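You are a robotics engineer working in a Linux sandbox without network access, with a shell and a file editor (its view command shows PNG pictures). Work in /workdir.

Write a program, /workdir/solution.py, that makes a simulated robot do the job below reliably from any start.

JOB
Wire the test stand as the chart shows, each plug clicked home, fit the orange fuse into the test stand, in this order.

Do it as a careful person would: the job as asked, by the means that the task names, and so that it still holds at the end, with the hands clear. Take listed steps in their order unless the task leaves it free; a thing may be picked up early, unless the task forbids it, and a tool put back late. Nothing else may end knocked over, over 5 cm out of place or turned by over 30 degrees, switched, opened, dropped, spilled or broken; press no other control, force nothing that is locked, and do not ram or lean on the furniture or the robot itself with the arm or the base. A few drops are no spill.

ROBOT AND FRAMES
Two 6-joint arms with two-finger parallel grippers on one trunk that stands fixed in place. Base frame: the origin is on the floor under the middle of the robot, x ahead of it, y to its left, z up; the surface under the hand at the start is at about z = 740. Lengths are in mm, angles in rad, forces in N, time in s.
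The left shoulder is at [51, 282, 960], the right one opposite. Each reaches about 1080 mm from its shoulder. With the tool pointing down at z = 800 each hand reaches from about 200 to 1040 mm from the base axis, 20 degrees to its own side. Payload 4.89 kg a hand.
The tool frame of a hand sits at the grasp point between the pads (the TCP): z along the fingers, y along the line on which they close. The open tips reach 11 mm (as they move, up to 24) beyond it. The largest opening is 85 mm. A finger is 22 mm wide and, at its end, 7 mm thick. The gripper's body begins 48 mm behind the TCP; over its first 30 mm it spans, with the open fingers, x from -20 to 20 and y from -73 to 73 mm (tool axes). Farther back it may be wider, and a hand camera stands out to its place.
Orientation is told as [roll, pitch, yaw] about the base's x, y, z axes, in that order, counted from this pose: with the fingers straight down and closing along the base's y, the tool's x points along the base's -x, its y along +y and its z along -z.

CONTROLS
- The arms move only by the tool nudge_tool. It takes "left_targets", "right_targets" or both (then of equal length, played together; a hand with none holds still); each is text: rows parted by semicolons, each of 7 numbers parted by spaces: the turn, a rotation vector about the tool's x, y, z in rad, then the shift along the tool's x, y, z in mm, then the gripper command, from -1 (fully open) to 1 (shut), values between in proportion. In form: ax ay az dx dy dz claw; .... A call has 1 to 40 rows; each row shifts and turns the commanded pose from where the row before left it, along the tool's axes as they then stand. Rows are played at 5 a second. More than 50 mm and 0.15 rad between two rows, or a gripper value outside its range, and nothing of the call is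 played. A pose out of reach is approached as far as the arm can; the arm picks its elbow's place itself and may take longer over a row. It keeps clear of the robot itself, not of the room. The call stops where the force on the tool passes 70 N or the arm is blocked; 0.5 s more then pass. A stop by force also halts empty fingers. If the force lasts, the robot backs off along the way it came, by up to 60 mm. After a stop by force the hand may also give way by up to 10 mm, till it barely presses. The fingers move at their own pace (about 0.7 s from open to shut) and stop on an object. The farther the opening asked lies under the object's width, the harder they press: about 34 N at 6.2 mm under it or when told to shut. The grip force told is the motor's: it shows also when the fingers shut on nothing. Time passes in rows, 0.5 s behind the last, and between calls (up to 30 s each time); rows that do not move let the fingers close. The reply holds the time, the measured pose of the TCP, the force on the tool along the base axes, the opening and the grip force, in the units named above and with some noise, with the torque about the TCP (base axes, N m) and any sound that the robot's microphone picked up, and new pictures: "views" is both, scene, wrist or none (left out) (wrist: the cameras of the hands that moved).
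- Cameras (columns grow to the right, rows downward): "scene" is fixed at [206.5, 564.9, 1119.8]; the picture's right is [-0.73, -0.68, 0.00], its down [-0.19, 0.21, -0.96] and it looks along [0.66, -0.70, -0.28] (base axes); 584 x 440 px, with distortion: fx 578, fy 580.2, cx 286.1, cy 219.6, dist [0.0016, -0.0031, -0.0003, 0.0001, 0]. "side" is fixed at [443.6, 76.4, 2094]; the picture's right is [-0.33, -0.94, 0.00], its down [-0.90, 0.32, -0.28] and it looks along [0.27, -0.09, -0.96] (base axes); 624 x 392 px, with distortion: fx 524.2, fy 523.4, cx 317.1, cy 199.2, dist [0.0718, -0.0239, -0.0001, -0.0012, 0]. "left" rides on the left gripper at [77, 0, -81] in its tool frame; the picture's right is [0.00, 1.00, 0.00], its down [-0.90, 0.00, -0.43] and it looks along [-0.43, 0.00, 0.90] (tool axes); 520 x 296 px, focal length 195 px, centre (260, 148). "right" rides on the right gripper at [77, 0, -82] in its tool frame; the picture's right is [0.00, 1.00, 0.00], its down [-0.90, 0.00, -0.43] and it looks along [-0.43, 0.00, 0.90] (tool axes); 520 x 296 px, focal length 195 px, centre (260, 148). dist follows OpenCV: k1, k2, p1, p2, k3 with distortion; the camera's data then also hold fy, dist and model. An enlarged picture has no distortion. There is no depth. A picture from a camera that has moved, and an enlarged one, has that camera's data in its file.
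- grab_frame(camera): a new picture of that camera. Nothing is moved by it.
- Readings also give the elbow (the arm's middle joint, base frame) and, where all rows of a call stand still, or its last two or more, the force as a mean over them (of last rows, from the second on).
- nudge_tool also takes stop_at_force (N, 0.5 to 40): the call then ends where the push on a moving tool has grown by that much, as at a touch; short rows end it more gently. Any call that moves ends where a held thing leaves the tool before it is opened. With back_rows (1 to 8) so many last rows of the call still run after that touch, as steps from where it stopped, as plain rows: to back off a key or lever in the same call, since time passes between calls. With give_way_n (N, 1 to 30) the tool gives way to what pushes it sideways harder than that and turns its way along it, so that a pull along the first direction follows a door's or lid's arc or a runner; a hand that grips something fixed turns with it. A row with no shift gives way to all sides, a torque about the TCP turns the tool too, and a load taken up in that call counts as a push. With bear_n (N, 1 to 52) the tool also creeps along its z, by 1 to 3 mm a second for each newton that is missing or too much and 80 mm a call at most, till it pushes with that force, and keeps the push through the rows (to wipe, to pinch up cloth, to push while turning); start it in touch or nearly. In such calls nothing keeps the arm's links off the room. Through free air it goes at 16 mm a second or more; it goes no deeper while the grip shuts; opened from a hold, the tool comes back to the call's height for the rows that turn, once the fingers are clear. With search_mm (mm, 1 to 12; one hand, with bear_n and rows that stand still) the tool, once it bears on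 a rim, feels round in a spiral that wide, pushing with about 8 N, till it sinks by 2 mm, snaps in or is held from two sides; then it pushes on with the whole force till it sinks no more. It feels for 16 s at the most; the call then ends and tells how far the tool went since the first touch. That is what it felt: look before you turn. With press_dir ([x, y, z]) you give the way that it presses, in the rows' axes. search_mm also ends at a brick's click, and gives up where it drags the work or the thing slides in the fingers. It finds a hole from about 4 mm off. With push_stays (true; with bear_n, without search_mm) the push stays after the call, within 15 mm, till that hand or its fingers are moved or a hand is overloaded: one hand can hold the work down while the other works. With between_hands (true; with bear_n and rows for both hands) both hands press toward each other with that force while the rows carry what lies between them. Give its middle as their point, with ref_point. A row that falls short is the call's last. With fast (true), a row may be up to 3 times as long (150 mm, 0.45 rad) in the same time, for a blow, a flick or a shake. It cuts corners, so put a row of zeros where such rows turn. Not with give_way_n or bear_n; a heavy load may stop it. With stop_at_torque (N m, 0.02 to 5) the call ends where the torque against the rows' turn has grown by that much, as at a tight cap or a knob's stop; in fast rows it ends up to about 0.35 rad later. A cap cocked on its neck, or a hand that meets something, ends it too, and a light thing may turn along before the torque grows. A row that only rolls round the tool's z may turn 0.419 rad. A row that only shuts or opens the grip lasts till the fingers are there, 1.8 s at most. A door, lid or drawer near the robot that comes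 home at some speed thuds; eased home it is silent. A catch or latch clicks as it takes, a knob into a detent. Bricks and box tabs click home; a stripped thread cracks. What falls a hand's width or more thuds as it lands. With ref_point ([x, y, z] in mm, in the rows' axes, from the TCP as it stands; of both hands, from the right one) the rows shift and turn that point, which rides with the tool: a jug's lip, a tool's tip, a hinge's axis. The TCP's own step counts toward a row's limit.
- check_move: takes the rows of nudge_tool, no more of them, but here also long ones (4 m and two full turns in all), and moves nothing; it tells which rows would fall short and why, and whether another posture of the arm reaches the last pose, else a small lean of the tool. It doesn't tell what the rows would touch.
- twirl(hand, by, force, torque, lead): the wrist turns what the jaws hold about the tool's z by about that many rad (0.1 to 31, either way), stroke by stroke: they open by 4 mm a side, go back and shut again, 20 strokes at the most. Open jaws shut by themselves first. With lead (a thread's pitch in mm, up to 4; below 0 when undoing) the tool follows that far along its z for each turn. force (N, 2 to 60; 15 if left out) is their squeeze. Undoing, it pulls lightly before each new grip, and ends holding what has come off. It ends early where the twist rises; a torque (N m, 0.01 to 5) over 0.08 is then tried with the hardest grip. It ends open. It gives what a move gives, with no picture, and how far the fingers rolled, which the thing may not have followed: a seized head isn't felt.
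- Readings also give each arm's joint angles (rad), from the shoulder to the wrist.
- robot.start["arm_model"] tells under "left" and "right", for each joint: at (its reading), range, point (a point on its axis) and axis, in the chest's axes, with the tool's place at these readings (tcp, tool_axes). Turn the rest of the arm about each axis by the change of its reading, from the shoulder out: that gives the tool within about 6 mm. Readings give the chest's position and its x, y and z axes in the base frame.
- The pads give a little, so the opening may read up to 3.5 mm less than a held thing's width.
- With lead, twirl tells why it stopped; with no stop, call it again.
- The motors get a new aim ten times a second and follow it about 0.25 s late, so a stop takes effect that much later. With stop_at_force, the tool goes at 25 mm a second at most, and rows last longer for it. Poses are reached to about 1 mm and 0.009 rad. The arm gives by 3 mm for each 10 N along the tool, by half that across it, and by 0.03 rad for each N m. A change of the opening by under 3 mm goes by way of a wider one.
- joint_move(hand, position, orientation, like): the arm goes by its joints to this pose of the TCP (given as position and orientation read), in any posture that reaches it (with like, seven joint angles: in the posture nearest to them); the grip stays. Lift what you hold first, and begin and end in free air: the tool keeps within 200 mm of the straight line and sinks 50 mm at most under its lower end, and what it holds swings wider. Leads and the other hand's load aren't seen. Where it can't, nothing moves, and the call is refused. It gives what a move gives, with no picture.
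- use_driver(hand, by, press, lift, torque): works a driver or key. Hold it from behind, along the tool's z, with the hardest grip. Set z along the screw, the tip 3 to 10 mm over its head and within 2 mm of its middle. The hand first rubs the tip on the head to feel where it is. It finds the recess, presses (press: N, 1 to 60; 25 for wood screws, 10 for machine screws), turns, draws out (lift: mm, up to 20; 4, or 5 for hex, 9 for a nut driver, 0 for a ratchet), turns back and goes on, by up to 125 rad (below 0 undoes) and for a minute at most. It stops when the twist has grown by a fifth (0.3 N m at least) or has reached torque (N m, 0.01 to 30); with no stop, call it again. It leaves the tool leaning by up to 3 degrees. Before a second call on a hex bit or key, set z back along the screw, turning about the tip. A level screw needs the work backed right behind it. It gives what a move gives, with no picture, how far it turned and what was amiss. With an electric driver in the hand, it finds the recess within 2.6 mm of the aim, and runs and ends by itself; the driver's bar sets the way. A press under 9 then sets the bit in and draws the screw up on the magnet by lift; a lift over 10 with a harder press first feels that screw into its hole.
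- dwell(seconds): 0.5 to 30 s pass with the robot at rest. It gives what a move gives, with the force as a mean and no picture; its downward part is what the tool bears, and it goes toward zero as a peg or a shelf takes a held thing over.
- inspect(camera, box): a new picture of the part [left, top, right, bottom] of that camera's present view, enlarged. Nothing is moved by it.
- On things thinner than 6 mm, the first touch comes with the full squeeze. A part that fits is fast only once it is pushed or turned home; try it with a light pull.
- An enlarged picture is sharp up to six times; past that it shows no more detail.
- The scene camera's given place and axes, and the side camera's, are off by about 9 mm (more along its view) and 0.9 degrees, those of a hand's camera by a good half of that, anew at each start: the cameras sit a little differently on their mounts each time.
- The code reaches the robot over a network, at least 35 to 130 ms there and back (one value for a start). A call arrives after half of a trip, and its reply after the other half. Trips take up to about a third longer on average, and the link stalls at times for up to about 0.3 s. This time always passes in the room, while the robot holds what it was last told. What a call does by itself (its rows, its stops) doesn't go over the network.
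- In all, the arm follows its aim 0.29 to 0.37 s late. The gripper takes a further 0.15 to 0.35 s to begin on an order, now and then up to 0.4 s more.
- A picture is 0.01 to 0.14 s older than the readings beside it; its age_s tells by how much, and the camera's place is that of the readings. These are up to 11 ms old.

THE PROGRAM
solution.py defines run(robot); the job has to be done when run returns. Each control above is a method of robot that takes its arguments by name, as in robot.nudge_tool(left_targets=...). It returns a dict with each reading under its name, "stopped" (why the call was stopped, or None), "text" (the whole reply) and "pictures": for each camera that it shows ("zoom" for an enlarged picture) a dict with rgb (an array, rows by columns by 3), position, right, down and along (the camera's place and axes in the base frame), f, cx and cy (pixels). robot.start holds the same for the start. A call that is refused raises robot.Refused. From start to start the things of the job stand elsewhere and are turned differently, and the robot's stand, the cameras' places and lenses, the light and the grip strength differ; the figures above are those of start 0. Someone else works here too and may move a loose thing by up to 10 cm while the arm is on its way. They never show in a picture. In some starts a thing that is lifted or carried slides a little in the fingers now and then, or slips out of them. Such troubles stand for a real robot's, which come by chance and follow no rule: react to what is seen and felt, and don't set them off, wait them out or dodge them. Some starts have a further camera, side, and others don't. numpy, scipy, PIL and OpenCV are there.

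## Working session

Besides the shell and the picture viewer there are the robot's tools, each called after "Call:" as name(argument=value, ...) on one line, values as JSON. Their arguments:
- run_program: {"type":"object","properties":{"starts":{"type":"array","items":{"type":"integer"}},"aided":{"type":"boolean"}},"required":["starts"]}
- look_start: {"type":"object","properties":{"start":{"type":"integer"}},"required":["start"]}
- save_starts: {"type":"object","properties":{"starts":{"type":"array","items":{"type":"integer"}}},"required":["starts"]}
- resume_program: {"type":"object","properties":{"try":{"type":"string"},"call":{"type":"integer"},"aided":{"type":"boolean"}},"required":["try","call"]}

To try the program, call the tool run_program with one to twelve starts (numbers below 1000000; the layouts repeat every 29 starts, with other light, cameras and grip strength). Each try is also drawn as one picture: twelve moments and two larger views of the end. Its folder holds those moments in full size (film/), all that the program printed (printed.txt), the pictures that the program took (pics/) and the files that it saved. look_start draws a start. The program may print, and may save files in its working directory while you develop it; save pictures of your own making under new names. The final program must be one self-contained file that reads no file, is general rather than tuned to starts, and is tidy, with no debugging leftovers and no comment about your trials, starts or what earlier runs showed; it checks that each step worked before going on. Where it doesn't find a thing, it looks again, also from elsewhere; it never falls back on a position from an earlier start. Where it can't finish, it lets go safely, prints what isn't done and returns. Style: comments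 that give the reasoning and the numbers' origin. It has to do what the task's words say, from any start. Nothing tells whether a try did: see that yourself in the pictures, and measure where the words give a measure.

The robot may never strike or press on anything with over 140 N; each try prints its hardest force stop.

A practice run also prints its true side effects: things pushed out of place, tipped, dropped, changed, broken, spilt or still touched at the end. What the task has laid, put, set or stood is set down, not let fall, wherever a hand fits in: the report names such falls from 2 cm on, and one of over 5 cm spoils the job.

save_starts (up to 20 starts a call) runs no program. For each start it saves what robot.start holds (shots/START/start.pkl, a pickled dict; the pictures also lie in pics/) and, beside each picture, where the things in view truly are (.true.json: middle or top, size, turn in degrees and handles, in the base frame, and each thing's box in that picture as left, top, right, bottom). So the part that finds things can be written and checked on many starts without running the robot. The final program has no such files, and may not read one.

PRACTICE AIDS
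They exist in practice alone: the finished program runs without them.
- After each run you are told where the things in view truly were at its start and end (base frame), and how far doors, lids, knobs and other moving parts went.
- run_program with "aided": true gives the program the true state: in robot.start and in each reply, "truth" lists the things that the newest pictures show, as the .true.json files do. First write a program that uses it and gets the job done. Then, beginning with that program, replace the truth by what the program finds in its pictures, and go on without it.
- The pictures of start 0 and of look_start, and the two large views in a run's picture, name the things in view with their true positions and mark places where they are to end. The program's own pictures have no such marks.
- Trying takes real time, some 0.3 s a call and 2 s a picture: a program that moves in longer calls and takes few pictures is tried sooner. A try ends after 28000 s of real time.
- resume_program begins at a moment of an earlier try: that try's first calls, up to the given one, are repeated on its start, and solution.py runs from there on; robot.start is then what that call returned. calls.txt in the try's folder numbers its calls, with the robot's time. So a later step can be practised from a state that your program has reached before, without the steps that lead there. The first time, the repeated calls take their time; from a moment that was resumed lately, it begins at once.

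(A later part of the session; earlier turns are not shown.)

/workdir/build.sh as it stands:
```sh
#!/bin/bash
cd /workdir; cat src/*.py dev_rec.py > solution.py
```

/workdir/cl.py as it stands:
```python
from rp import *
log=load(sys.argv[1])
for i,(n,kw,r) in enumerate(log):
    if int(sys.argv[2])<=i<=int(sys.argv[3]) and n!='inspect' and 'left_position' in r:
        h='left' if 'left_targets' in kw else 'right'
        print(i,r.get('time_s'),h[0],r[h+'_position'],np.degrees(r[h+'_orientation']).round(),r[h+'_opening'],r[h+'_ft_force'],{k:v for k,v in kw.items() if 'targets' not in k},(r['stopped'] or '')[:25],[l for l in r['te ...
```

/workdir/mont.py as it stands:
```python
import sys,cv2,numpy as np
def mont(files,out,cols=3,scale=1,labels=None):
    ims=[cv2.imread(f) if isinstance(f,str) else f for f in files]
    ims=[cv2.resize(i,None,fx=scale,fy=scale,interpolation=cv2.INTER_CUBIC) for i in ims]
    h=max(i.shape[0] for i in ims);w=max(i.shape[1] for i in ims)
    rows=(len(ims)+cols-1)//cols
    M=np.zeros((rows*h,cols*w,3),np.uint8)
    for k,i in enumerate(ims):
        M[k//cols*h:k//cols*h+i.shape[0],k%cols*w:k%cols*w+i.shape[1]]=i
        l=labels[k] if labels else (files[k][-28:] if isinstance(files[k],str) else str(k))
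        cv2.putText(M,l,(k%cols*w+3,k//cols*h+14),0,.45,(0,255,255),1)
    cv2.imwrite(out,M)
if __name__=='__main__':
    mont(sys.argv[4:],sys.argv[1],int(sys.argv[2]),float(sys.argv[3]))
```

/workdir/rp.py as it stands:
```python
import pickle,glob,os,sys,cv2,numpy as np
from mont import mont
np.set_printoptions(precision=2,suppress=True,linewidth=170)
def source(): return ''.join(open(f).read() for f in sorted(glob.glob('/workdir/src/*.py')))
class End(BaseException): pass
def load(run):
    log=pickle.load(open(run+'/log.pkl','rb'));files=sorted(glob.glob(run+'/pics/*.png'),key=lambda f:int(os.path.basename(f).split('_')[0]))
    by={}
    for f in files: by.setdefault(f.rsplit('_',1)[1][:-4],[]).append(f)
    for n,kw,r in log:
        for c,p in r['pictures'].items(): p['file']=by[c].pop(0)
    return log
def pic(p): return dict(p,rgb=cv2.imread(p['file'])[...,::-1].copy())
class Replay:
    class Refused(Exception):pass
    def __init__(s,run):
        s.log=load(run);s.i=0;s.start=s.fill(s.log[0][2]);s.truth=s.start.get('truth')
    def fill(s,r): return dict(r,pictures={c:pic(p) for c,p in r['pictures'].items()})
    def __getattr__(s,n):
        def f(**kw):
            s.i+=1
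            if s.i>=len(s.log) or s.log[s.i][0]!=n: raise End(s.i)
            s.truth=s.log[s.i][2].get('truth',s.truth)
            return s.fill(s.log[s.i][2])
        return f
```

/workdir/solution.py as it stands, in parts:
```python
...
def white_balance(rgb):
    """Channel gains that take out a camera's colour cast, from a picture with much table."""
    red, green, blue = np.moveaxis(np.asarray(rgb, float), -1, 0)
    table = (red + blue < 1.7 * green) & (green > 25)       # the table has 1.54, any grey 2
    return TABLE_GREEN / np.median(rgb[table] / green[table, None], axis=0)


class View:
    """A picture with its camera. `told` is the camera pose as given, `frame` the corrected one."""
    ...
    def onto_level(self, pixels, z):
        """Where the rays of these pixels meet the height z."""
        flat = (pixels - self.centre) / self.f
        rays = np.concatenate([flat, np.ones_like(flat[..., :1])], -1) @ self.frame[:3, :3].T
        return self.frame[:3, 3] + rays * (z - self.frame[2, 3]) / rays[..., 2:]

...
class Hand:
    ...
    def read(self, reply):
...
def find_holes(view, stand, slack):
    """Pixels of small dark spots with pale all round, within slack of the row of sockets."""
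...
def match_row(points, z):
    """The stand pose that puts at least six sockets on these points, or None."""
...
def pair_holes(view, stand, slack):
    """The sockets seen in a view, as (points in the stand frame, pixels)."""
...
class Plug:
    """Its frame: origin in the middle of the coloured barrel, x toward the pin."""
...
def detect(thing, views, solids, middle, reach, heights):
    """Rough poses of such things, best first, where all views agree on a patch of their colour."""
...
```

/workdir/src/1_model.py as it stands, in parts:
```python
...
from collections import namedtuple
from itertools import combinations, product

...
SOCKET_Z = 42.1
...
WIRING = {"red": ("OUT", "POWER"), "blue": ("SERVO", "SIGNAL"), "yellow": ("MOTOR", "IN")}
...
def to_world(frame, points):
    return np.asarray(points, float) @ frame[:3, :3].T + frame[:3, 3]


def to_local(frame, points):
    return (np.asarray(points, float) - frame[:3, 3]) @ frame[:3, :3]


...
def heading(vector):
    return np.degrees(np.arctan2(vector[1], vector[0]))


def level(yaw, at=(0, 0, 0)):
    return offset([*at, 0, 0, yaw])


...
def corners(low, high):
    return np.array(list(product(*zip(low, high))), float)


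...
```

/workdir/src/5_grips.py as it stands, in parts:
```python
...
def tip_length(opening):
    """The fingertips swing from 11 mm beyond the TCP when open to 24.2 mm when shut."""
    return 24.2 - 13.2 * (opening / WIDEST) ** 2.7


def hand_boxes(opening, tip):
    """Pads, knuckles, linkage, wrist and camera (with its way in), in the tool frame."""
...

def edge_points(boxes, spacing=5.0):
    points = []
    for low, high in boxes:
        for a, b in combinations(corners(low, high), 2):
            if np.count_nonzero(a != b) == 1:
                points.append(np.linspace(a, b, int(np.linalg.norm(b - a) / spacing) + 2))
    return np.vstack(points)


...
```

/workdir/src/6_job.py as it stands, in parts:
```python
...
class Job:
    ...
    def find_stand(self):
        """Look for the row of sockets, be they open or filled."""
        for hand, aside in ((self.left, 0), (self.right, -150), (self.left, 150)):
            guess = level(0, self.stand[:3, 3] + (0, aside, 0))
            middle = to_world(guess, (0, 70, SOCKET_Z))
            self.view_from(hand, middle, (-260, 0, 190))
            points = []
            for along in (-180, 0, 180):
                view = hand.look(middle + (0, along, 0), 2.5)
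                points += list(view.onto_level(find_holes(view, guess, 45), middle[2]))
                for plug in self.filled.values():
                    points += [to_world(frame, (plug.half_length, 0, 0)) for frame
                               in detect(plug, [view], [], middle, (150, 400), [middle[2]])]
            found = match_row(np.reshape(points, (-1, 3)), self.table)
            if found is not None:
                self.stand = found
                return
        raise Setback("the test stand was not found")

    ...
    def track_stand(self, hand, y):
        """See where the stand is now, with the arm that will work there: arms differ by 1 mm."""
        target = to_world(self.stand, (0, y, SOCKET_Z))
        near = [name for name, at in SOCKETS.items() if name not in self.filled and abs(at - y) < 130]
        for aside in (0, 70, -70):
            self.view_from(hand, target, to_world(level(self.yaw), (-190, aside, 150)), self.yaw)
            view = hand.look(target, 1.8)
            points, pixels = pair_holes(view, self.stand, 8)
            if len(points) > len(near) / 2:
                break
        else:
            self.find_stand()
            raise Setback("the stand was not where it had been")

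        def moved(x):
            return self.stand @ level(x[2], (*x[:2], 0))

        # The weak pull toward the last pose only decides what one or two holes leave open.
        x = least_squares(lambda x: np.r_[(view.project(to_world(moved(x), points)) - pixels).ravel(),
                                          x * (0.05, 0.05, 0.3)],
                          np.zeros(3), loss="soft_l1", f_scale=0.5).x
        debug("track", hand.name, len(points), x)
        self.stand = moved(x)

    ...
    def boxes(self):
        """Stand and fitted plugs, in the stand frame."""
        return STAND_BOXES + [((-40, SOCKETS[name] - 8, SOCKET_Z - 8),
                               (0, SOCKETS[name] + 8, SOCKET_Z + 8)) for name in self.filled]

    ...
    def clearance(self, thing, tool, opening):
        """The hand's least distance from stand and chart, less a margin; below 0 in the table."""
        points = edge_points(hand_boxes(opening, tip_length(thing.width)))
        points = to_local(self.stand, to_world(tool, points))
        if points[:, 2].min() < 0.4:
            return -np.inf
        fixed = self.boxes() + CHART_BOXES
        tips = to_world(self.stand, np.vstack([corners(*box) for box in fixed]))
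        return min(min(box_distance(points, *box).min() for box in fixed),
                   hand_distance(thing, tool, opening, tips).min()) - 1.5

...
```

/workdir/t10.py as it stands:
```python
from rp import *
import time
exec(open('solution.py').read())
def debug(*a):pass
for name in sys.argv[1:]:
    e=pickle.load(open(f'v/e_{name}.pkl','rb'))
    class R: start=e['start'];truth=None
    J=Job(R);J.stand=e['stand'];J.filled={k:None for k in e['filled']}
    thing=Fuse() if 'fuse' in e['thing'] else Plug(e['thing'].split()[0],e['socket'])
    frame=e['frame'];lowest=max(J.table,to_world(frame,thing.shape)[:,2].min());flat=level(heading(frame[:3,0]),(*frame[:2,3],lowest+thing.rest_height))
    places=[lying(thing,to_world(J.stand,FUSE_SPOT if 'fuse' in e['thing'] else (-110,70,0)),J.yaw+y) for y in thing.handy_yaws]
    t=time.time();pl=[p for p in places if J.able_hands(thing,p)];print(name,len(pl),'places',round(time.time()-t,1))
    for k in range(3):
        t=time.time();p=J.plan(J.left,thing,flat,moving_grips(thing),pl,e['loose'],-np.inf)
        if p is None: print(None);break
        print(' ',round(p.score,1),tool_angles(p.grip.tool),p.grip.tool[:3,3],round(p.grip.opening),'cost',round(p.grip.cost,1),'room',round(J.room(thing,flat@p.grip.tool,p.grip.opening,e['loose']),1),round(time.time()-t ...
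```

```bash
cd /workdir && python3 - <<'EOF'
def sub(f,a,b):
    s=open(f).read();assert s.count(a)==1,(f,a,s.count(a));open(f,'w').write(s.replace(a,b))
sub('src/5_grips.py','''def edge_points(boxes, spacing=5.0):
    points = []
    for low, high in boxes:
        for a, b in combinations(corners(low, high), 2):
            if np.count_nonzero(a != b) == 1:
                points.append(np.linspace(a, b, int(np.linalg.norm(b - a) / spacing) + 2))
''','''@lru_cache
def hand_edges(opening, tip):
    """Points 5 mm apart on the edges of the hand's boxes."""
    points = []
    for low, high in hand_boxes(opening, tip):
        for a, b in combinations(corners(low, high), 2):
            if np.count_nonzero(a != b) == 1:
                points.append(np.linspace(a, b, int(np.linalg.norm(b - a) / 5) + 2))
''')
sub('src/6_job.py','''        points = edge_points(hand_boxes(opening, tip_length(thing.width)))
        points = to_local(self.stand, to_world(tool, points))
''','''        points = to_local(self.stand, to_world(tool, hand_edges(opening, tip_length(thing.width))))
''')
sub('src/1_model.py','from itertools','from functools import lru_cache\nfrom itertools')
EOF
./build.sh; python3 t10.py 013_start8_1; cat > t11.py <<'EOF'
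from rp import *
exec(open('solution.py').read())
log=load('runs/013_start6');start=dict(log[0][2],pictures={c:pic(p) for c,p in log[0][2]['pictures'].items()})
stand=level(0,(861,-77,740))
for ids,h in (((307,308,309),'left'),((312,313,314),'right'),((317,318,319),'left')):
    g=white_balance(start['pictures'][h]['rgb']);points=[];guess=level(0,(850,-70,740));middle=to_world(guess,(0,70,SOCKET_Z))
    for i in ids:
        view=View(pic(log[i][2]['pictures']['zoom']),gains=g)
        points+=list(view.onto_level(find_holes(view,guess,45),middle[2]))
        for c in WIRING:
            points+=[to_world(f,(13,0,0)) for f in detect(Plug(c),[view],[],middle,(150,400),[middle[2]])]
    print(np.round(to_local(stand,points)[:,:2]).tolist());f=match_row(np.array(points),740);print(None if f is None else (f[:3,3],heading(f[:3,0])))
EOF
python3 t11.py
```

```text
013_start8_1 6 places 0.1
  -2.4 [90. 15.  0.] [ 3.6   1.92 23.72] 42 cost 4.5 room 2.1 6.5 s
  -2.4 [-90. -15.   0.] [ 3.6   1.92 23.72] 42 cost 4.5 room 2.1 5.5 s
  -3.0 [ 67.5 -15.   -0. ] [ 3.77  1.77 23.72] 50 cost 5.1 room 2.0 6.3 s
[[2.0, 12.0], [3.0, -31.0], [2.0, -74.0], [-12.0, -146.0], [6.0, -144.0], [-36.0, -142.0], [-1.0, 108.0], [-1.0, 210.0], [4.0, 12.0], [-1.0, 164.0], [3.0, -31.0], [2.0, 67.0], [5.0, -74.0], [-1.0, 108.0], [-1.0, 210.0], [3.0, 165.0]]
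(array([864.26, -73.33, 740.  ]), np.float64(1.1407369218416792))
[[-23.0, -131.0], [9.0, -139.0], [10.0, 2.0], [9.0, 58.0], [9.0, -38.0], [9.0, -139.0], [9.0, -79.0], [5.0, 99.0], [5.0, 199.0], [8.0, 2.0], [8.0, 157.0], [11.0, -38.0], [10.0, 58.0]]
(array([869.4 , -80.19, 740.  ]), np.float64(0.9851262331175015))
[[-0.0, 105.0], [-1.0, 207.0], [-1.0, 166.0], [5.0, 7.0], [3.0, 66.0], [4.0, -46.0], [-81.0, -13.0], [-12.0, -45.0], [-63.0, -37.0], [4.0, -89.0], [-16.0, -90.0], [-51.0, -67.0], [-0.0, 106.0], [-0.0, 207.0], [4.0, 165.0], [7.0, 60.0]]
None
```

```bash
cd /workdir && python3 - <<'EOF'
def sub(f,a,b):
    s=open(f).read();assert s.count(a)==1,(f,a,s.count(a));open(f,'w').write(s.replace(a,b))
sub('src/6_job.py','''                for plug in self.filled.values():
''','''                for plug in {plug.colour: plug for plug in self.filled.values()}.values():
''')
sub('src/6_job.py','pair_holes(view, self.stand, 8)','pair_holes(view, self.stand, 12)')
EOF
./build.sh; python3 -m pyflakes solution.py 2>/dev/null | head; python3 -c "import solution"
```

```text
(no output)
```

Call:
run_program(starts=[30,37,52,54,49,35,2,3,4,10], aided=true)

```text
start 30: the program ran to its end; ended at 632 s after 296 calls; force stops 0; side effects: none; picture: runs/014_start30/film.png
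truly, at the start (base frame, mm): red patch lead middle [806.0, -51.0, 743.0]; red patch plug middle [760.0, 47.0, 746.0], turned -164.0 degrees; red patch plug middle [798.0, 59.0, 746.0], turned -161.0 degrees; blue patch lead middle [796.0, 168.0, 743.0]; blue patch plug middle [768.0, 275.0, 746.0], turned 6.0 degrees; blue patch plug middle [808.0, 278.0, 746.0], turned -177.0 degrees; yellow patch lead middle [796.0, -405.0, 743.0]; yellow patch plug middle [762.0, -301.0, 746.0], turned 166.0 degrees; yellow patch plug middle [801.0, -296.0, 746.0], turned 180.0 degrees; test stand middle [896.0, -35.0, 790.0], turned -91.0 degrees; orange fuse middle [859.0, 344.0, 745.0], turned 125.0 degrees
truly, at the end (base frame, mm): red patch lead middle [735.0, 51.0, 768.0]; red patch plug middle [821.0, -27.0, 782.0], turned 89.0 degrees; red patch plug middle [823.0, 126.0, 782.0], turned 90.0 degrees; blue patch lead middle [794.0, -3.0, 770.0]; blue patch plug middle [824.0, 29.0, 782.0], turned -90.0 degrees; blue patch plug middle [823.0, -69.0, 782.0], turned -87.0 degrees; yellow patch lead middle [715.0, -136.0, 762.0]; yellow patch plug middle [820.0, -111.0, 782.0], turned 13.0 degrees; yellow patch plug middle [819.0, -171.0, 782.0], turned 89.0 degrees; test stand middle [895.0, -34.0, 790.0], turned -91.0 degrees
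real 890 cpu 35

start 37: the program ran to its end; ended at 1129 s after 546 calls; force stops 0; side effects: none; picture: runs/014_start37/film.png
truly, at the start (base frame, mm): red patch lead middle [828.0, -196.0, 743.0]; red patch plug middle [801.0, -90.0, 746.0], turned 179.0 degrees; red patch plug middle [841.0, -88.0, 746.0], turned 8.0 degrees; blue patch lead middle [811.0, 92.0, 743.0]; blue patch plug middle [792.0, 201.0, 746.0], turned 0.0 degrees; blue patch plug middle [832.0, 201.0, 746.0], turned 179.0 degrees; yellow patch lead middle [788.0, -454.0, 743.0]; yellow patch plug middle [785.0, -346.0, 746.0], turned 149.0 degrees; yellow patch plug middle [824.0, -352.0, 746.0], turned 163.0 degrees; test stand middle [942.0, -141.0, 790.0], turned -92.0 degrees; orange fuse middle [817.0, 170.0, 749.0], turned 28.0 degrees; fuse board middle [916.0, 207.0, 748.0], turned -70.0 degrees
truly, at the end (base frame, mm): red patch lead middle [770.0, -59.0, 761.0]; red patch plug middle [873.0, 20.0, 782.0], turned -62.0 degrees; red patch plug middle [867.0, -133.0, 781.0], turned 71.0 degrees; blue patch lead middle [812.0, -99.0, 773.0]; blue patch plug middle [872.0, -77.0, 782.0], turned -92.0 degrees; blue patch plug middle [869.0, -175.0, 782.0], turned -95.0 degrees; yellow patch lead middle [760.0, -241.0, 762.0]; yellow patch plug middle [865.0, -217.0, 782.0], turned -61.0 degrees; yellow patch plug middle [864.0, -277.0, 782.0], turned 88.0 degrees; test stand middle [942.0, -141.0, 790.0], turned -92.0 degrees
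Setback: the fingers did not close on the orange fuse alone.
Setback: the fingers did not close on the orange fuse alone.
Setback: the fingers did not close on the orange fuse alone.
Setback: the fingers have no room round the red plug.
Setback: the fingers did not close on the orange fuse alone.
Setback: the fingers did not close on the orange fuse alone.
Setback: the fingers did not close on the orange fuse alone.
Setback: the orange fuse slipped out of the fingers.
Setback: the orange fuse slipped out of the fingers.
Setback: the orange fuse slipped out of the fingers.
Setback: the orange fuse is no longer where it was seen.
Setback: the orange fuse is no longer where it was seen.
Setback: the orange fuse is no longer where it was seen.
Setback: the orange fuse is no longer where it was seen.
Setback: the orange fuse is no longer where it was seen.
Setback: the orange fuse is no longer where it was seen.
Setback: the orange fuse is no longer where it was seen.
Setback: the orange fuse is no longer where it was seen.
Setback: the orange fuse is no longer where it was seen.
Setback: the orange fuse is no longer where it was seen.
Setback: the orange fuse is no longer where it was seen.
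Not done: the orange fuse is not fitted.
real 1329 cpu 122

start 52: the program ran to its end; ended at 961 s after 446 calls; force stops 0; side effects: none; picture: runs/014_start52/film.png
truly, at the start (base frame, mm): red patch lead middle [780.0, -47.0, 743.0]; red patch plug middle [735.0, 52.0, 746.0], turned 14.0 degrees; red patch plug middle [774.0, 62.0, 747.0], turned -159.0 degrees; blue patch lead middle [778.0, 112.0, 743.0]; blue patch plug middle [735.0, 214.0, 746.0], turned -178.0 degrees; blue patch plug middle [774.0, 223.0, 746.0], turned -168.0 degrees; yellow patch lead middle [828.0, -353.0, 743.0]; yellow patch plug middle [750.0, -278.0, 746.0], turned 38.0 degrees; yellow patch plug middle [783.0, -255.0, 746.0], turned -146.0 degrees; test stand middle [904.0, -76.0, 790.0], turned -88.0 degrees; fuse board middle [866.0, 252.0, 748.0], turned -94.0 degrees; orange fuse middle [910.0, 201.0, 750.0], turned 147.0 degrees
truly, at the end (base frame, mm): red patch lead middle [731.0, -2.0, 762.0]; red patch plug middle [836.0, -73.0, 782.0], turned -94.0 degrees; red patch plug middle [826.0, 80.0, 781.0], turned 101.0 degrees; blue patch lead middle [790.0, -24.0, 765.0]; blue patch plug middle [841.0, -115.0, 782.0], turned 93.0 degrees; blue patch plug middle [833.0, -18.0, 782.0], turned 94.0 degrees; yellow patch lead middle [738.0, -191.0, 762.0]; yellow patch plug middle [841.0, -157.0, 782.0], turned -80.0 degrees; yellow patch plug middle [845.0, -217.0, 782.0], turned 90.0 degrees; test stand middle [910.0, -75.0, 790.0], turned -86.0 degrees
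Setback: the yellow plug did not snap home.
real 1240 cpu 65

start 54: the program ran to its end; ended at 1188 s after 545 calls; force stops 1, the hardest at 70 N; side effects: none; picture: runs/014_start54/film.png
truly, at the start (base frame, mm): red patch lead middle [796.0, -49.0, 743.0]; red patch plug middle [731.0, 42.0, 746.0], turned 26.0 degrees; red patch plug middle [792.0, 62.0, 746.0], turned -166.0 degrees; blue patch lead middle [767.0, 140.0, 744.0]; blue patch plug middle [754.0, 252.0, 746.0], turned -1.0 degrees; blue patch plug middle [794.0, 249.0, 746.0], turned 176.0 degrees; yellow patch lead middle [765.0, -341.0, 743.0]; yellow patch plug middle [762.0, -233.0, 746.0], turned 149.0 degrees; yellow patch plug middle [801.0, -239.0, 746.0], turned 163.0 degrees; test stand middle [904.0, -82.0, 790.0], turned -89.0 degrees; orange fuse middle [814.0, 76.0, 745.0], turned -40.0 degrees; fuse board middle [875.0, 311.0, 748.0], turned -85.0 degrees
truly, at the end (base frame, mm): red patch lead middle [728.0, -7.0, 763.0]; red patch plug middle [829.0, -77.0, 782.0], turned 93.0 degrees; red patch plug middle [825.0, 77.0, 782.0], turned 99.0 degrees; blue patch lead middle [748.0, -51.0, 777.0]; blue patch plug middle [830.0, -21.0, 782.0], turned 91.0 degrees; blue patch plug middle [833.0, -119.0, 782.0], turned 95.0 degrees; yellow patch lead middle [728.0, -191.0, 763.0]; yellow patch plug middle [831.0, -161.0, 782.0], turned 112.0 degrees; yellow patch plug middle [833.0, -221.0, 782.0], turned 91.0 degrees; test stand middle [904.0, -81.0, 790.0], turned -89.0 degrees
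Setback: the fingers did not close on the orange fuse alone.
Setback: the fingers did not close on the orange fuse alone.
Setback: the orange fuse slipped out of the fingers.
Setback: the orange fuse was not seen clearly.
Setback: the orange fuse is no longer where it was seen.
Setback: the fingers have no room round the orange fuse.
Setback: the orange fuse was not seen clearly.
Setback: the orange fuse is no longer where it was seen.
Setback: the fingers have no room round the orange fuse.
Setback: the orange fuse was not seen clearly.
Setback: the orange fuse is no longer where it was seen.
Setback: the fingers have no room round the orange fuse.
Setback: the orange fuse was not seen clearly.
Setback: the orange fuse is no longer where it was seen.
Setback: the fingers have no room round the orange fuse.
Setback: the orange fuse was not seen clearly.
Setback: the orange fuse is no longer where it was seen.
Setback: the fingers have no room round the orange fuse.
Setback: the orange fuse was not seen clearly.
Setback: the orange fuse is no longer where it was seen.
Setback: the fingers have no room round the orange fuse.
Setback: the orange fuse was not seen clearly.
Setback: the orange fuse is no longer where it was seen.
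Not done: the orange fuse is not fitted.
real 1423 cpu 155

start 49: the program ran to its end; ended at 552 s after 274 calls; force stops 0; side effects: none; picture: runs/014_start49/film.png
truly, at the start (base frame, mm): red patch lead middle [704.0, -211.0, 743.0]; red patch plug middle [746.0, -111.0, 746.0], turned 142.0 degrees; red patch plug middle [780.0, -133.0, 746.0], turned -29.0 degrees; blue patch lead middle [712.0, 125.0, 743.0]; blue patch plug middle [737.0, 233.0, 746.0], turned -18.0 degrees; blue patch plug middle [774.0, 217.0, 746.0], turned 155.0 degrees; yellow patch lead middle [743.0, -432.0, 743.0]; yellow patch plug middle [722.0, -325.0, 746.0], turned 158.0 degrees; yellow patch plug middle [762.0, -325.0, 746.0], turned 173.0 degrees; test stand middle [893.0, -82.0, 790.0], turned -86.0 degrees
truly, at the end (base frame, mm): red patch lead middle [713.0, -12.0, 762.0]; red patch plug middle [808.0, 73.0, 782.0], turned -53.0 degrees; red patch plug middle [818.0, -80.0, 782.0], turned 92.0 degrees; blue patch lead middle [718.0, -69.0, 762.0]; blue patch plug middle [817.0, -24.0, 782.0], turned 93.0 degrees; blue patch plug middle [823.0, -122.0, 782.0], turned 93.0 degrees; yellow patch lead middle [721.0, -198.0, 762.0]; yellow patch plug middle [823.0, -164.0, 782.0], turned -70.0 degrees; yellow patch plug middle [827.0, -224.0, 782.0], turned 92.0 degrees; test stand middle [893.0, -82.0, 790.0], turned -86.0 degrees
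real 758 cpu 34

start 35: the program ran to its end; ended at 720 s after 341 calls; force stops 0; side effects: none; picture: runs/014_start35/film.png
truly, at the start (base frame, mm): red patch lead middle [817.0, -199.0, 743.0]; red patch plug middle [755.0, -110.0, 746.0], turned -155.0 degrees; red patch plug middle [791.0, -93.0, 746.0], turned 26.0 degrees; blue patch lead middle [762.0, 146.0, 743.0]; blue patch plug middle [763.0, 257.0, 746.0], turned -5.0 degrees; blue patch plug middle [802.0, 250.0, 746.0], turned 167.0 degrees; yellow patch lead middle [817.0, -403.0, 743.0]; yellow patch plug middle [757.0, -312.0, 746.0], turned 25.0 degrees; yellow patch plug middle [795.0, -297.0, 746.0], turned -160.0 degrees; test stand middle [921.0, -77.0, 790.0], turned -90.0 degrees
truly, at the end (base frame, mm): red patch lead middle [760.0, 9.0, 767.0]; red patch plug middle [846.0, -70.0, 781.0], turned 71.0 degrees; red patch plug middle [847.0, 83.0, 782.0], turned 62.0 degrees; blue patch lead middle [765.0, -29.0, 768.0]; blue patch plug middle [849.0, -14.0, 782.0], turned -89.0 degrees; blue patch plug middle [849.0, -113.0, 782.0], turned 114.0 degrees; yellow patch lead middle [742.0, -182.0, 762.0]; yellow patch plug middle [846.0, -154.0, 782.0], turned -81.0 degrees; yellow patch plug middle [846.0, -214.0, 782.0], turned 88.0 degrees; test stand middle [921.0, -77.0, 790.0], turned -90.0 degrees
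real 972 cpu 43

start 2: the program ran to its end; ended at 706 s after 337 calls; force stops 0; side effects: none; picture: runs/014_start2/film.png
truly, at the start (base frame, mm): red patch lead middle [718.0, -61.0, 743.0]; red patch plug middle [730.0, 47.0, 746.0], turned 159.0 degrees; red patch plug middle [768.0, 35.0, 746.0], turned -12.0 degrees; blue patch lead middle [762.0, 134.0, 743.0]; blue patch plug middle [731.0, 240.0, 746.0], turned 26.0 degrees; blue patch plug middle [771.0, 244.0, 746.0], turned -177.0 degrees; yellow patch lead middle [728.0, -356.0, 743.0]; yellow patch plug middle [718.0, -248.0, 746.0], turned 152.0 degrees; yellow patch plug middle [758.0, -252.0, 746.0], turned 166.0 degrees; test stand middle [903.0, -88.0, 790.0], turned -92.0 degrees; orange fuse middle [683.0, 205.0, 745.0], turned -78.0 degrees; fuse board middle [950.0, 297.0, 748.0], turned -77.0 degrees
truly, at the end (base frame, mm): red patch lead middle [732.0, -6.0, 762.0]; red patch plug middle [835.0, 75.0, 782.0], turned -89.0 degrees; red patch plug middle [829.0, -79.0, 782.0], turned 51.0 degrees; blue patch lead middle [777.0, -47.0, 773.0]; blue patch plug middle [833.0, -23.0, 782.0], turned -92.0 degrees; blue patch plug middle [830.0, -121.0, 782.0], turned -92.0 degrees; yellow patch lead middle [721.0, -186.0, 763.0]; yellow patch plug middle [826.0, -163.0, 782.0], turned -61.0 degrees; yellow patch plug middle [824.0, -223.0, 782.0], turned 87.0 degrees; test stand middle [903.0, -88.0, 790.0], turned -92.0 degrees
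Setback: the orange fuse slipped out of the fingers.
Setback: the orange fuse slipped out of the fingers.
real 925 cpu 46

start 3: the program ran to its end; ended at 888 s after 428 calls; force stops 0; side effects: none; picture: runs/014_start3/film.png
truly, at the start (base frame, mm): red patch lead middle [744.0, -224.0, 743.0]; red patch plug middle [736.0, -115.0, 746.0], turned -3.0 degrees; red patch plug middle [776.0, -120.0, 746.0], turned 170.0 degrees; blue patch lead middle [824.0, 53.0, 743.0]; blue patch plug middle [778.0, 153.0, 746.0], turned -166.0 degrees; blue patch plug middle [817.0, 164.0, 746.0], turned -163.0 degrees; yellow patch lead middle [811.0, -432.0, 743.0]; yellow patch plug middle [733.0, -356.0, 746.0], turned 38.0 degrees; yellow patch plug middle [766.0, -333.0, 746.0], turned -147.0 degrees; test stand middle [916.0, -163.0, 790.0], turned -91.0 degrees; orange fuse middle [863.0, 233.0, 745.0], turned -124.0 degrees
truly, at the end (base frame, mm): red patch lead middle [743.0, -76.0, 761.0]; red patch plug middle [845.0, -1.0, 782.0], turned -61.0 degrees; red patch plug middle [842.0, -155.0, 782.0], turned 86.0 degrees; blue patch lead middle [751.0, -139.0, 765.0]; blue patch plug middle [843.0, -197.0, 782.0], turned -91.0 degrees; blue patch plug middle [845.0, -99.0, 782.0], turned -91.0 degrees; yellow patch lead middle [735.0, -265.0, 762.0]; yellow patch plug middle [840.0, -239.0, 782.0], turned 74.0 degrees; yellow patch plug middle [838.0, -299.0, 782.0], turned 86.0 degrees; test stand middle [916.0, -163.0, 790.0], turned -91.0 degrees
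Setback: the blue lead caught on something.
Setback: the orange fuse slipped out of the fingers.
Setback: the orange fuse slipped out of the fingers.
real 1132 cpu 65

start 4: the program ran to its end; ended at 132 s after 66 calls; force stops 0; side effects: none; picture: runs/014_start4/film.png
truly, at the start (base frame, mm): red patch lead middle [729.0, -109.0, 743.0]; red patch plug middle [742.0, -1.0, 746.0], turned 158.0 degrees; red patch plug middle [780.0, -13.0, 746.0], turned -13.0 degrees; blue patch lead middle [803.0, 244.0, 743.0]; blue patch plug middle [750.0, 341.0, 746.0], turned 24.0 degrees; blue patch plug middle [788.0, 353.0, 746.0], turned -164.0 degrees; yellow patch lead middle [722.0, -307.0, 743.0]; yellow patch plug middle [748.0, -202.0, 746.0], turned 137.0 degrees; yellow patch plug middle [784.0, -218.0, 746.0], turned 147.0 degrees; test stand middle [901.0, -35.0, 790.0], turned -92.0 degrees; orange fuse middle [741.0, 50.0, 745.0], turned 96.0 degrees
truly, at the end (base frame, mm): red patch lead middle [729.0, -109.0, 743.0]; red patch plug middle [742.0, -1.0, 746.0], turned 158.0 degrees; red patch plug middle [780.0, -13.0, 746.0], turned -13.0 degrees; blue patch lead middle [803.0, 244.0, 743.0]; blue patch plug middle [750.0, 341.0, 746.0], turned 24.0 degrees; blue patch plug middle [788.0, 353.0, 746.0], turned -164.0 degrees; yellow patch lead middle [722.0, -307.0, 743.0]; yellow patch plug middle [748.0, -202.0, 746.0], turned 137.0 degrees; yellow patch plug middle [784.0, -218.0, 746.0], turned 147.0 degrees; test stand middle [901.0, -35.0, 790.0], turned -92.0 degrees
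Setback: too few sockets were seen to calibrate the camera.
Setback: too few sockets were seen to calibrate the camera.
Setback: too few sockets were seen to calibrate the camera.
Setback: too few sockets were seen to calibrate the camera.
Not done: no plug is in the socket OUT.
Not done: no plug is in the socket POWER.
Not done: no plug is in the socket SERVO.
Not done: no plug is in the socket SIGNAL.
Not done: no plug is in the socket MOTOR.
Not done: no plug is in the socket IN.
Not done: the orange fuse is not fitted.
real 140 cpu 6

start 10: the program ran to its end; ended at 722 s after 339 calls; force stops 0; side effects: none; picture: runs/014_start10/film.png
truly, at the start (base frame, mm): red patch lead middle [781.0, -51.0, 743.0]; red patch plug middle [734.0, 46.0, 746.0], turned -169.0 degrees; red patch plug middle [772.0, 57.0, 746.0], turned 20.0 degrees; blue patch lead middle [784.0, 237.0, 743.0]; blue patch plug middle [734.0, 336.0, 746.0], turned 17.0 degrees; blue patch plug middle [773.0, 347.0, 746.0], turned -165.0 degrees; yellow patch lead middle [793.0, -340.0, 743.0]; yellow patch plug middle [747.0, -241.0, 746.0], turned 178.0 degrees; yellow patch plug middle [786.0, -232.0, 746.0], turned -175.0 degrees; test stand middle [907.0, -77.0, 790.0], turned -86.0 degrees; orange fuse middle [765.0, 177.0, 747.0], turned -116.0 degrees
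truly, at the end (base frame, mm): red patch lead middle [739.0, -21.0, 775.0]; red patch plug middle [822.0, 77.0, 782.0], turned -87.0 degrees; red patch plug middle [833.0, -76.0, 782.0], turned -85.0 degrees; blue patch lead middle [801.0, -64.0, 781.0]; blue patch plug middle [831.0, -20.0, 782.0], turned 95.0 degrees; blue patch plug middle [839.0, -118.0, 782.0], turned 93.0 degrees; yellow patch lead middle [738.0, -195.0, 763.0]; yellow patch plug middle [840.0, -160.0, 782.0], turned 55.0 degrees; yellow patch plug middle [844.0, -220.0, 782.0], turned 93.0 degrees; test stand middle [908.0, -77.0, 790.0], turned -86.0 degrees
Setback: the fingers met something beside the red plug.
Setback: the red plug did not snap home.
real 979 cpu 41
```

```bash
cd /workdir && for s in 2 3; do echo == $s; grep -v "^hover\|^options" runs/014_start$s/debug.txt | cut -c1-150 | grep -B6 "^stopped"; done; echo == 37;  grep -v "^hover\|^options" runs/014_start37/debug.txt | cut -c1-150 | grep -A4 "^examine orange" | grep -v "^--" | head -60
```

```text
== 2
track left 2 [0.41 0.07 0.06]
examine orange fuse (([-131.2,  495.4,    4.8]), ([179.9,   1.6,  -0. ])) 0.82 [-0.8 -0.8 -0.5]
plan left 5.2 [180. -42.   0.] [-12.53   0.    20.91] 44
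down [-0.44 -0.04 -0.98] False [ 0.5 -0.2 -0.2]
grip 29.8 [-1.4 -0.5  0.2]
hold 29.8 0.96 [-0.79  0.51 -0.62] [-2.  -0.  -0.5]
stopped stopped in row 26 (left hand): the held thing left the tool; the commanded pose is now the measured one 0.0 (([-21.4, 313.4, 131.1]), ([179.9,
SETBACK the orange fuse slipped out of the fingers
examine orange fuse (([ 17.3, 380.5,   4.8]), ([ 6.1,  1.6, -0. ])) 0.76 [-1.2 -0.5 -0.5]
aside left 5.9 [ 0. -0.  0.] [ 0.    0.   19.68] 42.4 (([-130.2,  495. ,    4.8]), ([135. ,   1.6,  -0. ]))
down [-0.95  0.11 -0.51] False [ 0.  -0.3  0.8]
grip 29.9 [0.3 0.3 0. ]
stopped stopped in row 26 (left hand): the held thing left the tool; the commanded pose is now the measured one 0.1 (([-132.3,  493.9,  139. ]), ([134
== 3
gap yellow plug [ 1.11 -0.38  0.  ] 0.84 [-0.2 -0.7  0.6]
gap yellow plug [ 1.18 -0.18  0.  ] 0.86 [ 0.4 -0.5  0.6]
examine orange fuse (([-130.9,  493.8,    4.8]), ([179.6,   1.6,  -0. ])) 0.86 [-0.2 -0.6  0.2]
aside left 6.0 [180.  -0.   0.] [-0.   -0.   19.68] 42.4 (([-128.2,  420. ,    4.8]), ([135. ,   1.6,   0. ]))
down [-0.29 -1.02 -1.21] False [ 0.4 -0.1 -0.6]
grip 30.0 [ 0.3  0.2 -0.2]
stopped False 0.0 (([-128.9,  420.9,  138.9]), ([135. ,   1.3,   0.2]))
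--
track left 2 [0.15 0.27 0.07]
examine orange fuse (([-143.9,  452.3,    4.8]), ([-142.5,    1.6,   -0. ])) 0.82 [0.2 0.3 0.2]
plan left 6.0 [180. -42.   0.] [-12.53   0.    20.91] 44
down [-0.85 -0.34  0.14] False [-0.1 -0.6 -0.5]
grip 30.0 [-0.2  0.5  0. ]
hold 30.0 0.94 [0.06 0.24 0.35] [-0.2 -0.3  0.2]
stopped stopped in row 28 (left hand): the held thing left the tool; the commanded pose is now the measured one 0.1 (([ -5.6, 265.4, 134.9]), ([-169.5
== 37
examine orange fuse (([-76.7, 311.4,  10.2]), ([-61.3,  -4.2,  14.9])) 0.83 [0.2 1.2 1.6]
aside left -4.3 [-112.5  -15.     0. ] [-0.5  -8.54 23.72] 49.825378180472946 (([-130.2,  495. ,    4.8]), ([135. ,   1.6,   0. ]))
down [-0.32 -0.02  0.75] False [-0.5  0.4  0. ]
grip 22.8 [-0.7 -1.3  2.7]
SETBACK the fingers did not close on the orange fuse alone
examine orange fuse (([-74.6, 308.6,   4.8]), ([-80.4,   1.6,   0. ])) 0.79 [ 1.1  1.  -0.1]
aside left -1.0 [ 90. -15.  -0.] [ 3.6   3.08 23.72] 41.80000000000001 (([-130.2,  495. ,    4.8]), ([135. ,   1.6,   0. ]))
down [-0.97 -0.43 -0.54] False [ 0.5 -0.2 -0.7]
grip 21.9 [-0.4  0.5  4.9]
SETBACK the fingers did not close on the orange fuse alone
examine orange fuse (([-74.4, 305.3,   4.8]), ([-80.4,   1.6,   0. ])) 0.74 [ 1.2  1.7 -0.1]
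aside left -1.3 [-90.  -0.   0.] [ 3.6  -0.   21.68] 41.80000000000001 (([-130.2,  495. ,    4.8]), ([135. ,   1.6,   0. ]))
down [ 0.89  0.53 -0.13] False [0.4 0.2 0.5]
grip 22.5 [-2.   1.1  5.3]
SETBACK the fingers did not close on the orange fuse alone
examine orange fuse (([-72.4, 302.7,   4.8]), ([-81.7,   1.6,  -0. ])) 0.75 [ 0.7  1.7 -0.1]
aside left -1.2 [90. -0.  0.] [ 3.6  -0.   21.68] 41.80000000000001 (([-130.2,  495. ,    4.8]), ([135. ,   1.6,   0. ]))
down [0.44 0.76 0.07] False [ 1.3  0.  -0.6]
grip 21.8 [-0.7  0.4  4.5]
SETBACK the fingers did not close on the orange fuse alone
examine orange fuse (([-72. , 300.4,   4.8]), ([-82.2,   1.6,   0. ])) 0.79 [ 1.   1.3 -0.1]
aside left -1.1 [-90. -15.   0.] [ 3.6  -8.08 23.72] 41.80000000000001 (([-130.2,  495. ,    4.8]), ([135. ,   1.6,   0. ]))
down [0.63 0.38 0.29] False [-0.1  0.4 -0.2]
grip 22.3 [-1.9  1.2  4.6]
SETBACK the fingers did not close on the orange fuse alone
examine orange fuse (([-72. , 296.8,   5.9]), ([-80.4,  -5.5,  -1.4])) 0.84 [1.  1.7 1.4]
aside left -1.2 [ 90. -15.  -0.] [ 3.6   3.08 23.72] 41.80000000000001 (([-130.2,  495. ,    4.8]), ([135. ,   1.6,   0. ]))
down [-0.4   0.25 -0.14] False [-1.3  0.7  0.9]
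grip 22.1 [-0.3  0.5  5.1]
SETBACK the fingers did not close on the orange fuse alone
examine orange fuse (([-72.9, 292.5,   4.8]), ([-78.8,   1.6,  -0. ])) 0.76 [ 0.4  0.7 -0.1]
aside left 6.0 [ 0. -0.  0.] [ 0.    0.   19.68] 42.4 (([-130.2,  495. ,    4.8]), ([135. ,   1.6,   0. ]))
down [-0.16  0.16  0.88] False [-0.5 -0.4 -0.1]
grip 30.0 [ 0.1 -0.7  0.8]
track right 2 [-0.24 -1.16  0.16]
examine orange fuse (([-130.1,  496.9,    4.8]), ([134.9,   1.6,   0. ])) 0.8 [ 1.3  1.1 -0.1]
plan left 6.0 [180. -42.   0.] [-12.53   0.    20.91] 44
down [-0.83  0.46  0.14] False [ 0.  -0.7  0. ]
grip 30.1 [-0.1  0.4  0.3]
hold 30.1 0.91 [ 0.62 -0.59 -6.22] [ 0.3  0.4 -0.1]
examine orange fuse (([-195. ,  538. ,    4.8]), ([162.5,   1.6,   0. ])) 0.84 [ 0.9  0.8 -0.1]
plan left 6.0 [180. -42.   0.] [-12.53   0.    20.91] 44
down [-0.29  0.01  0.46] False [-0.2 -0.5 -0.2]
grip 30.0 [-0.2  0.3  0.5]
hold 30.0 0.98 [ 0.13 -0.91 -0.19] [ 0.6  0.  -0.1]
examine orange fuse (([-38.1, 433.2,   4.8]), ([-68.5,   1.6,  -0. ])) 0.8 [ 0.4  1.4 -0.1]
plan left 6.0 [180. -42.   0.] [-12.53   0.    20.91] 44
down [-1.03 -0.31 -0.94] False [ 0.4 -0.1  0.1]
grip 30.1 [-0.1  0.  -0.2]
hold 30.1 0.89 [ 0.58 -1.3   0.26] [ 0.2  1.1 -0.1]
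```

```bash
cd /workdir && for s in 37 54; do echo == $s; grep -v "^hover\|^options" runs/014_start$s/debug.txt | cut -c1-50,60-170 | grep -A2 "^stopped" | grep -v "^SETB\|^--"; done; python3 - <<'EOF'
from rp import *
ims=[];lab=[]
for s in (37,54):
    log=load(f'runs/014_start{s}')
    for i,(n,kw,r) in enumerate(log):
        if n=='nudge_tool' and ('thud' in r['text'] or 'left the tool' in r['text'] or (r['stopped'] and 'as much as was asked' not in r['stopped'])): print(s,i,r['time_s'],(r['stopped'] or '')[:70],[l for l in r['text'].splitlines() if l.startswith('heard')],r['left_position']);last=i
    k=0
    for i in range(last,len(log)):
        n,kw,r=log[i]
        if n=='inspect' and k<6: k+=1;ims.append(cv2.convertScaleAbs(cv2.imread(r['pictures']['zoom']['file']),alpha=1.3));lab.append(f'{s} {i}');print([(t['centre'],t['yaw'],t['tilt']) for t in r['truth'] if t['name']=='orange fuse'],end='')
mont(ims,'v/m.png',3,.9,lab)
EOF
```

```text
== 37
stopped stopped in row 13 (left hand): the held ththe tool; the commanded pose is now the measured one 0.0 (([-118.2,  482. ,  136. ]), ([135.9,   3.5,   0.1]))
track left 2 [ 0.18 -0.15  0.01]
stopped stopped in row 22 (left hand): the held ththe tool; the commanded pose is now the measured one 0.0 (([-107. ,  415. ,  136.1]), ([168.2,  31.2,  -0.1]))
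track left 2 [-0.32  0.12 -0.02]
stopped stopped in row 30 (left hand): the held ththe tool; the commanded pose is now the measured one 0.0 (([ 17.6, 260.8, 136.3]), ([-150.2,   66.5,    0. ]))
track left 2 [ 0.27  0.02 -0.01]
== 54
stopped stopped in row 4 (left hand): the held thihe tool; the commanded pose is now the measured one 0.0 (([-24.6, 121.9,  17.1]), ([-141.3,   -0. ,    0.4]))
examine red plug (([-110.9,  131.1,    6.5]), ([11 ,   0. ])) 0.89 [ 0.3  0.9 -0.5]
37 373 808.6 stopped in row 13 (left hand): the held thing left the tool; the comma [] [788.1, 337.9, 897.2]
37 392 848.3 stopped in row 22 (left hand): the held thing left the tool; the comma ['heard: thud'] [789.1, 278.6, 900.2]
37 411 889.6 stopped in row 30 (left hand): the held thing left the tool; the comma ['heard: thud'] [896.0, 114.1, 897.6]
[([815.0, 385.0, 754.0], -80.0, 180)][([815.0, 385.0, 754.0], -80.0, 180)][([815.0, 385.0, 754.0], -80.0, 180)][([815.0, 385.0, 754.0], -80.0, 180)][([815.0, 385.0, 754.0], -80.0, 180)][([815.0, 385.0, 754.0], -80.0, 180)]54 60 128.4 stopped in row 1 (left hand): the force on the tool passed its limit a [] [813.0, 61.5, 774.3]
54 78 166.5 stopped in row 4 (left hand): the held thing left the tool; the comman [] [803.5, 32.3, 781.1]
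[([817.0, 51.0, 745.0], -84.0, 88)][([817.0, 51.0, 745.0], -84.0, 88)][([817.0, 51.0, 745.0], -84.0, 88)][([817.0, 51.0, 745.0], -84.0, 88)][([817.0, 51.0, 745.0], -84.0, 88)][([817.0, 51.0, 745.0], -84.0, 88)]
```

View /workdir/v/m.png

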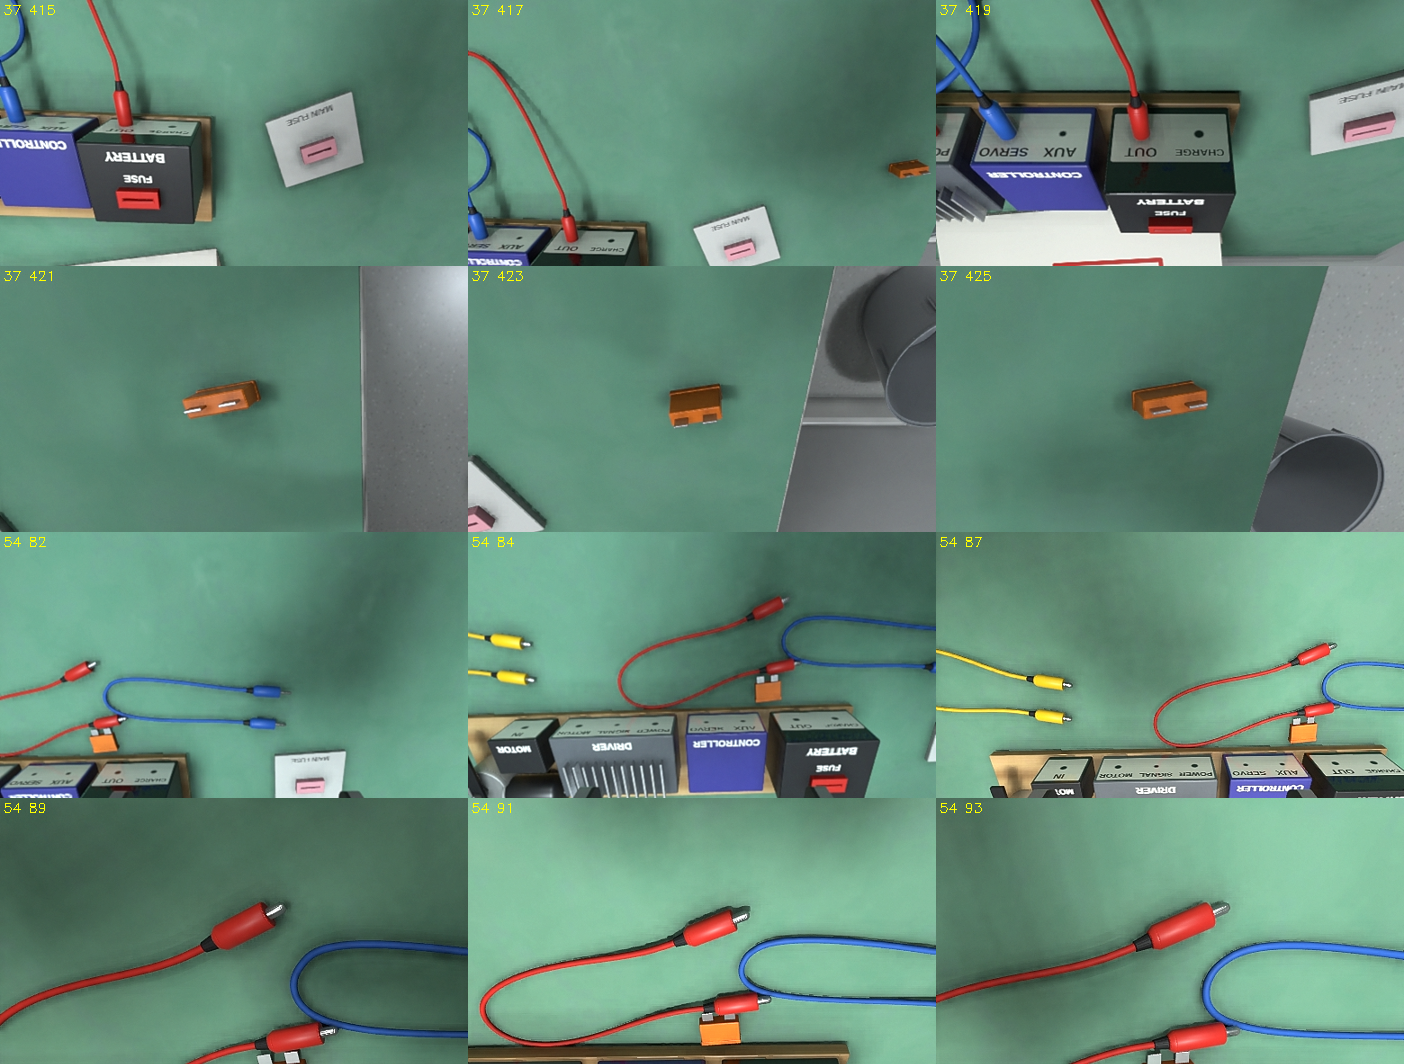

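```bash
cd /workdir && grep -v "^hover" runs/014_start54/debug.txt | head -16 | cut -c1-130; python3 cl.py runs/014_start54 47 78 | cut -c1-125 | grep -v " 85\.[0-9] "; python3 - <<'EOF'
from rp import *
ims=[];lab=[]
log=load('runs/014_start54')
for i,(n,kw,r) in enumerate(log[:80]):
    if n=='inspect' and r['pictures']['zoom']['f']>195*3: ims.append(cv2.convertScaleAbs(cv2.imread(r['pictures']['zoom']['file']),alpha=1.3));lab.append(f'54 {i}')
log=load('runs/014_start4')
for i,(n,kw,r) in enumerate(log[:19]):
    if n=='inspect' and i!=6 and i!=4: ims.append(cv2.convertScaleAbs(cv2.imread(r['pictures']['zoom']['file']),alpha=1.));lab.append(f'4 {i}')
mont(ims,'v/m.png',3,.9,lab)
EOF
```

```text
examine orange fuse (([-22.9, 164.1,   4.8]), ([-130.8,    1.6,   -0. ])) 0.7 [ 1.8  0.2 -0.3]
aside left -1.3 [135.  28.   0.] [ 8.49 -6.24 24.09] 52.24442635585339 (([-129.9,  495. ,    4.8]), ([180. ,   1.6,   0. ]))
down [-0.94 -0.5   0.25] False [0.8 0.2 0. ]
grip 0.1 [0.2 0.6 9.1]
SETBACK the fingers did not close on the orange fuse alone
examine orange fuse (([-20.5, 149. ,   6.7]), ([-128.4,    5. ,    1.3])) 0.75 [0.7 0.  1.3]
aside left -2.8 [135.  15.   0.] [ 6.84 -4.59 23.72] 52.24442635585339 (([-129.9,  495. ,    4.8]), ([180. ,   1.6,   0. ]))
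down [-0.25  0.38 -0.38] False [-0.9 -0.4 -0.5]
grip 0.0 [-0.3  0.1  1.1]
SETBACK the fingers did not close on the orange fuse alone
examine orange fuse (([-18.9, 122.6,   4.8]), ([-143.1,    1.6,    0. ])) 0.66 [ 1.3  0.3 -0.3]
aside left -7.3 [157.5  28.    0. ] [13.37 -5.4  24.09] 48.68886637016595 (([-129.9,  495. ,    4.8]), ([180. ,   1.6,   0. ]))
down [0.63 0.64 0.56] False [ 0.2  0.7 -0.4]
grip 30.1 [-2.1  0.   3.6]
stopped stopped in row 4 (left hand): the held thing left the tool; the commanded pose is now the measured one 0.0 (([-24.6, 121.9
SETBACK the orange fuse slipped out of the fingers
56 121.8 l [796.7, 60.1, 827.3] [ -0. -15.   8.] 52.3 [-0.5, -0.3, 1.0] {}  
58 124.7 l [809.7, 59.2, 783.1] [  0. -15.   8.] 52.3 [0.1, 0.2, 0.7] {'stop_at_force': 8}  
59 126.6 l [812.6, 61.3, 770.1] [  0. -15.   9.] 52.3 [-0.9, -0.4, -0.5] {'stop_at_force': 5}  
60 128.4 l [813.0, 61.5, 774.3] [  0. -15.  10.] 0.0 [-0.3, 0.1, 1.1] {} stopped in row 1 (left ha 
61 130.1 l [813.2, 61.6, 773.4] [ -0. -15.  10.] 52.0 [0.4, -0.5, 0.5] {}  
62 131.5 l [797.3, 59.4, 831.1] [ -0. -15.  10.] 52.0 [-0.6, -0.9, 0.1] {}  
73 158.2 l [780.7, 25.1, 822.1] [  0. -28.  16.] 49.1 [0.2, 0.1, 0.7] {}  
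75 161.2 l [804.7, 31.2, 782.0] [  0. -28.  17.] 49.1 [-0.5, -0.5, 0.0] {'stop_at_force': 8}  
76 163.1 l [810.3, 34.0, 768.4] [ -0. -28.  18.] 49.1 [0.2, 0.7, -0.4] {'stop_at_force': 5}  
77 165.2 l [810.6, 33.6, 770.4] [ -0. -28.  18.] 30.1 [-2.1, 0.0, 3.6] {}  
78 166.5 l [803.5, 32.3, 781.1] [ -0. -28.  18.] 0.0 [-0.3, 0.5, 0.5] {} stopped in row 4 (left ha 
```

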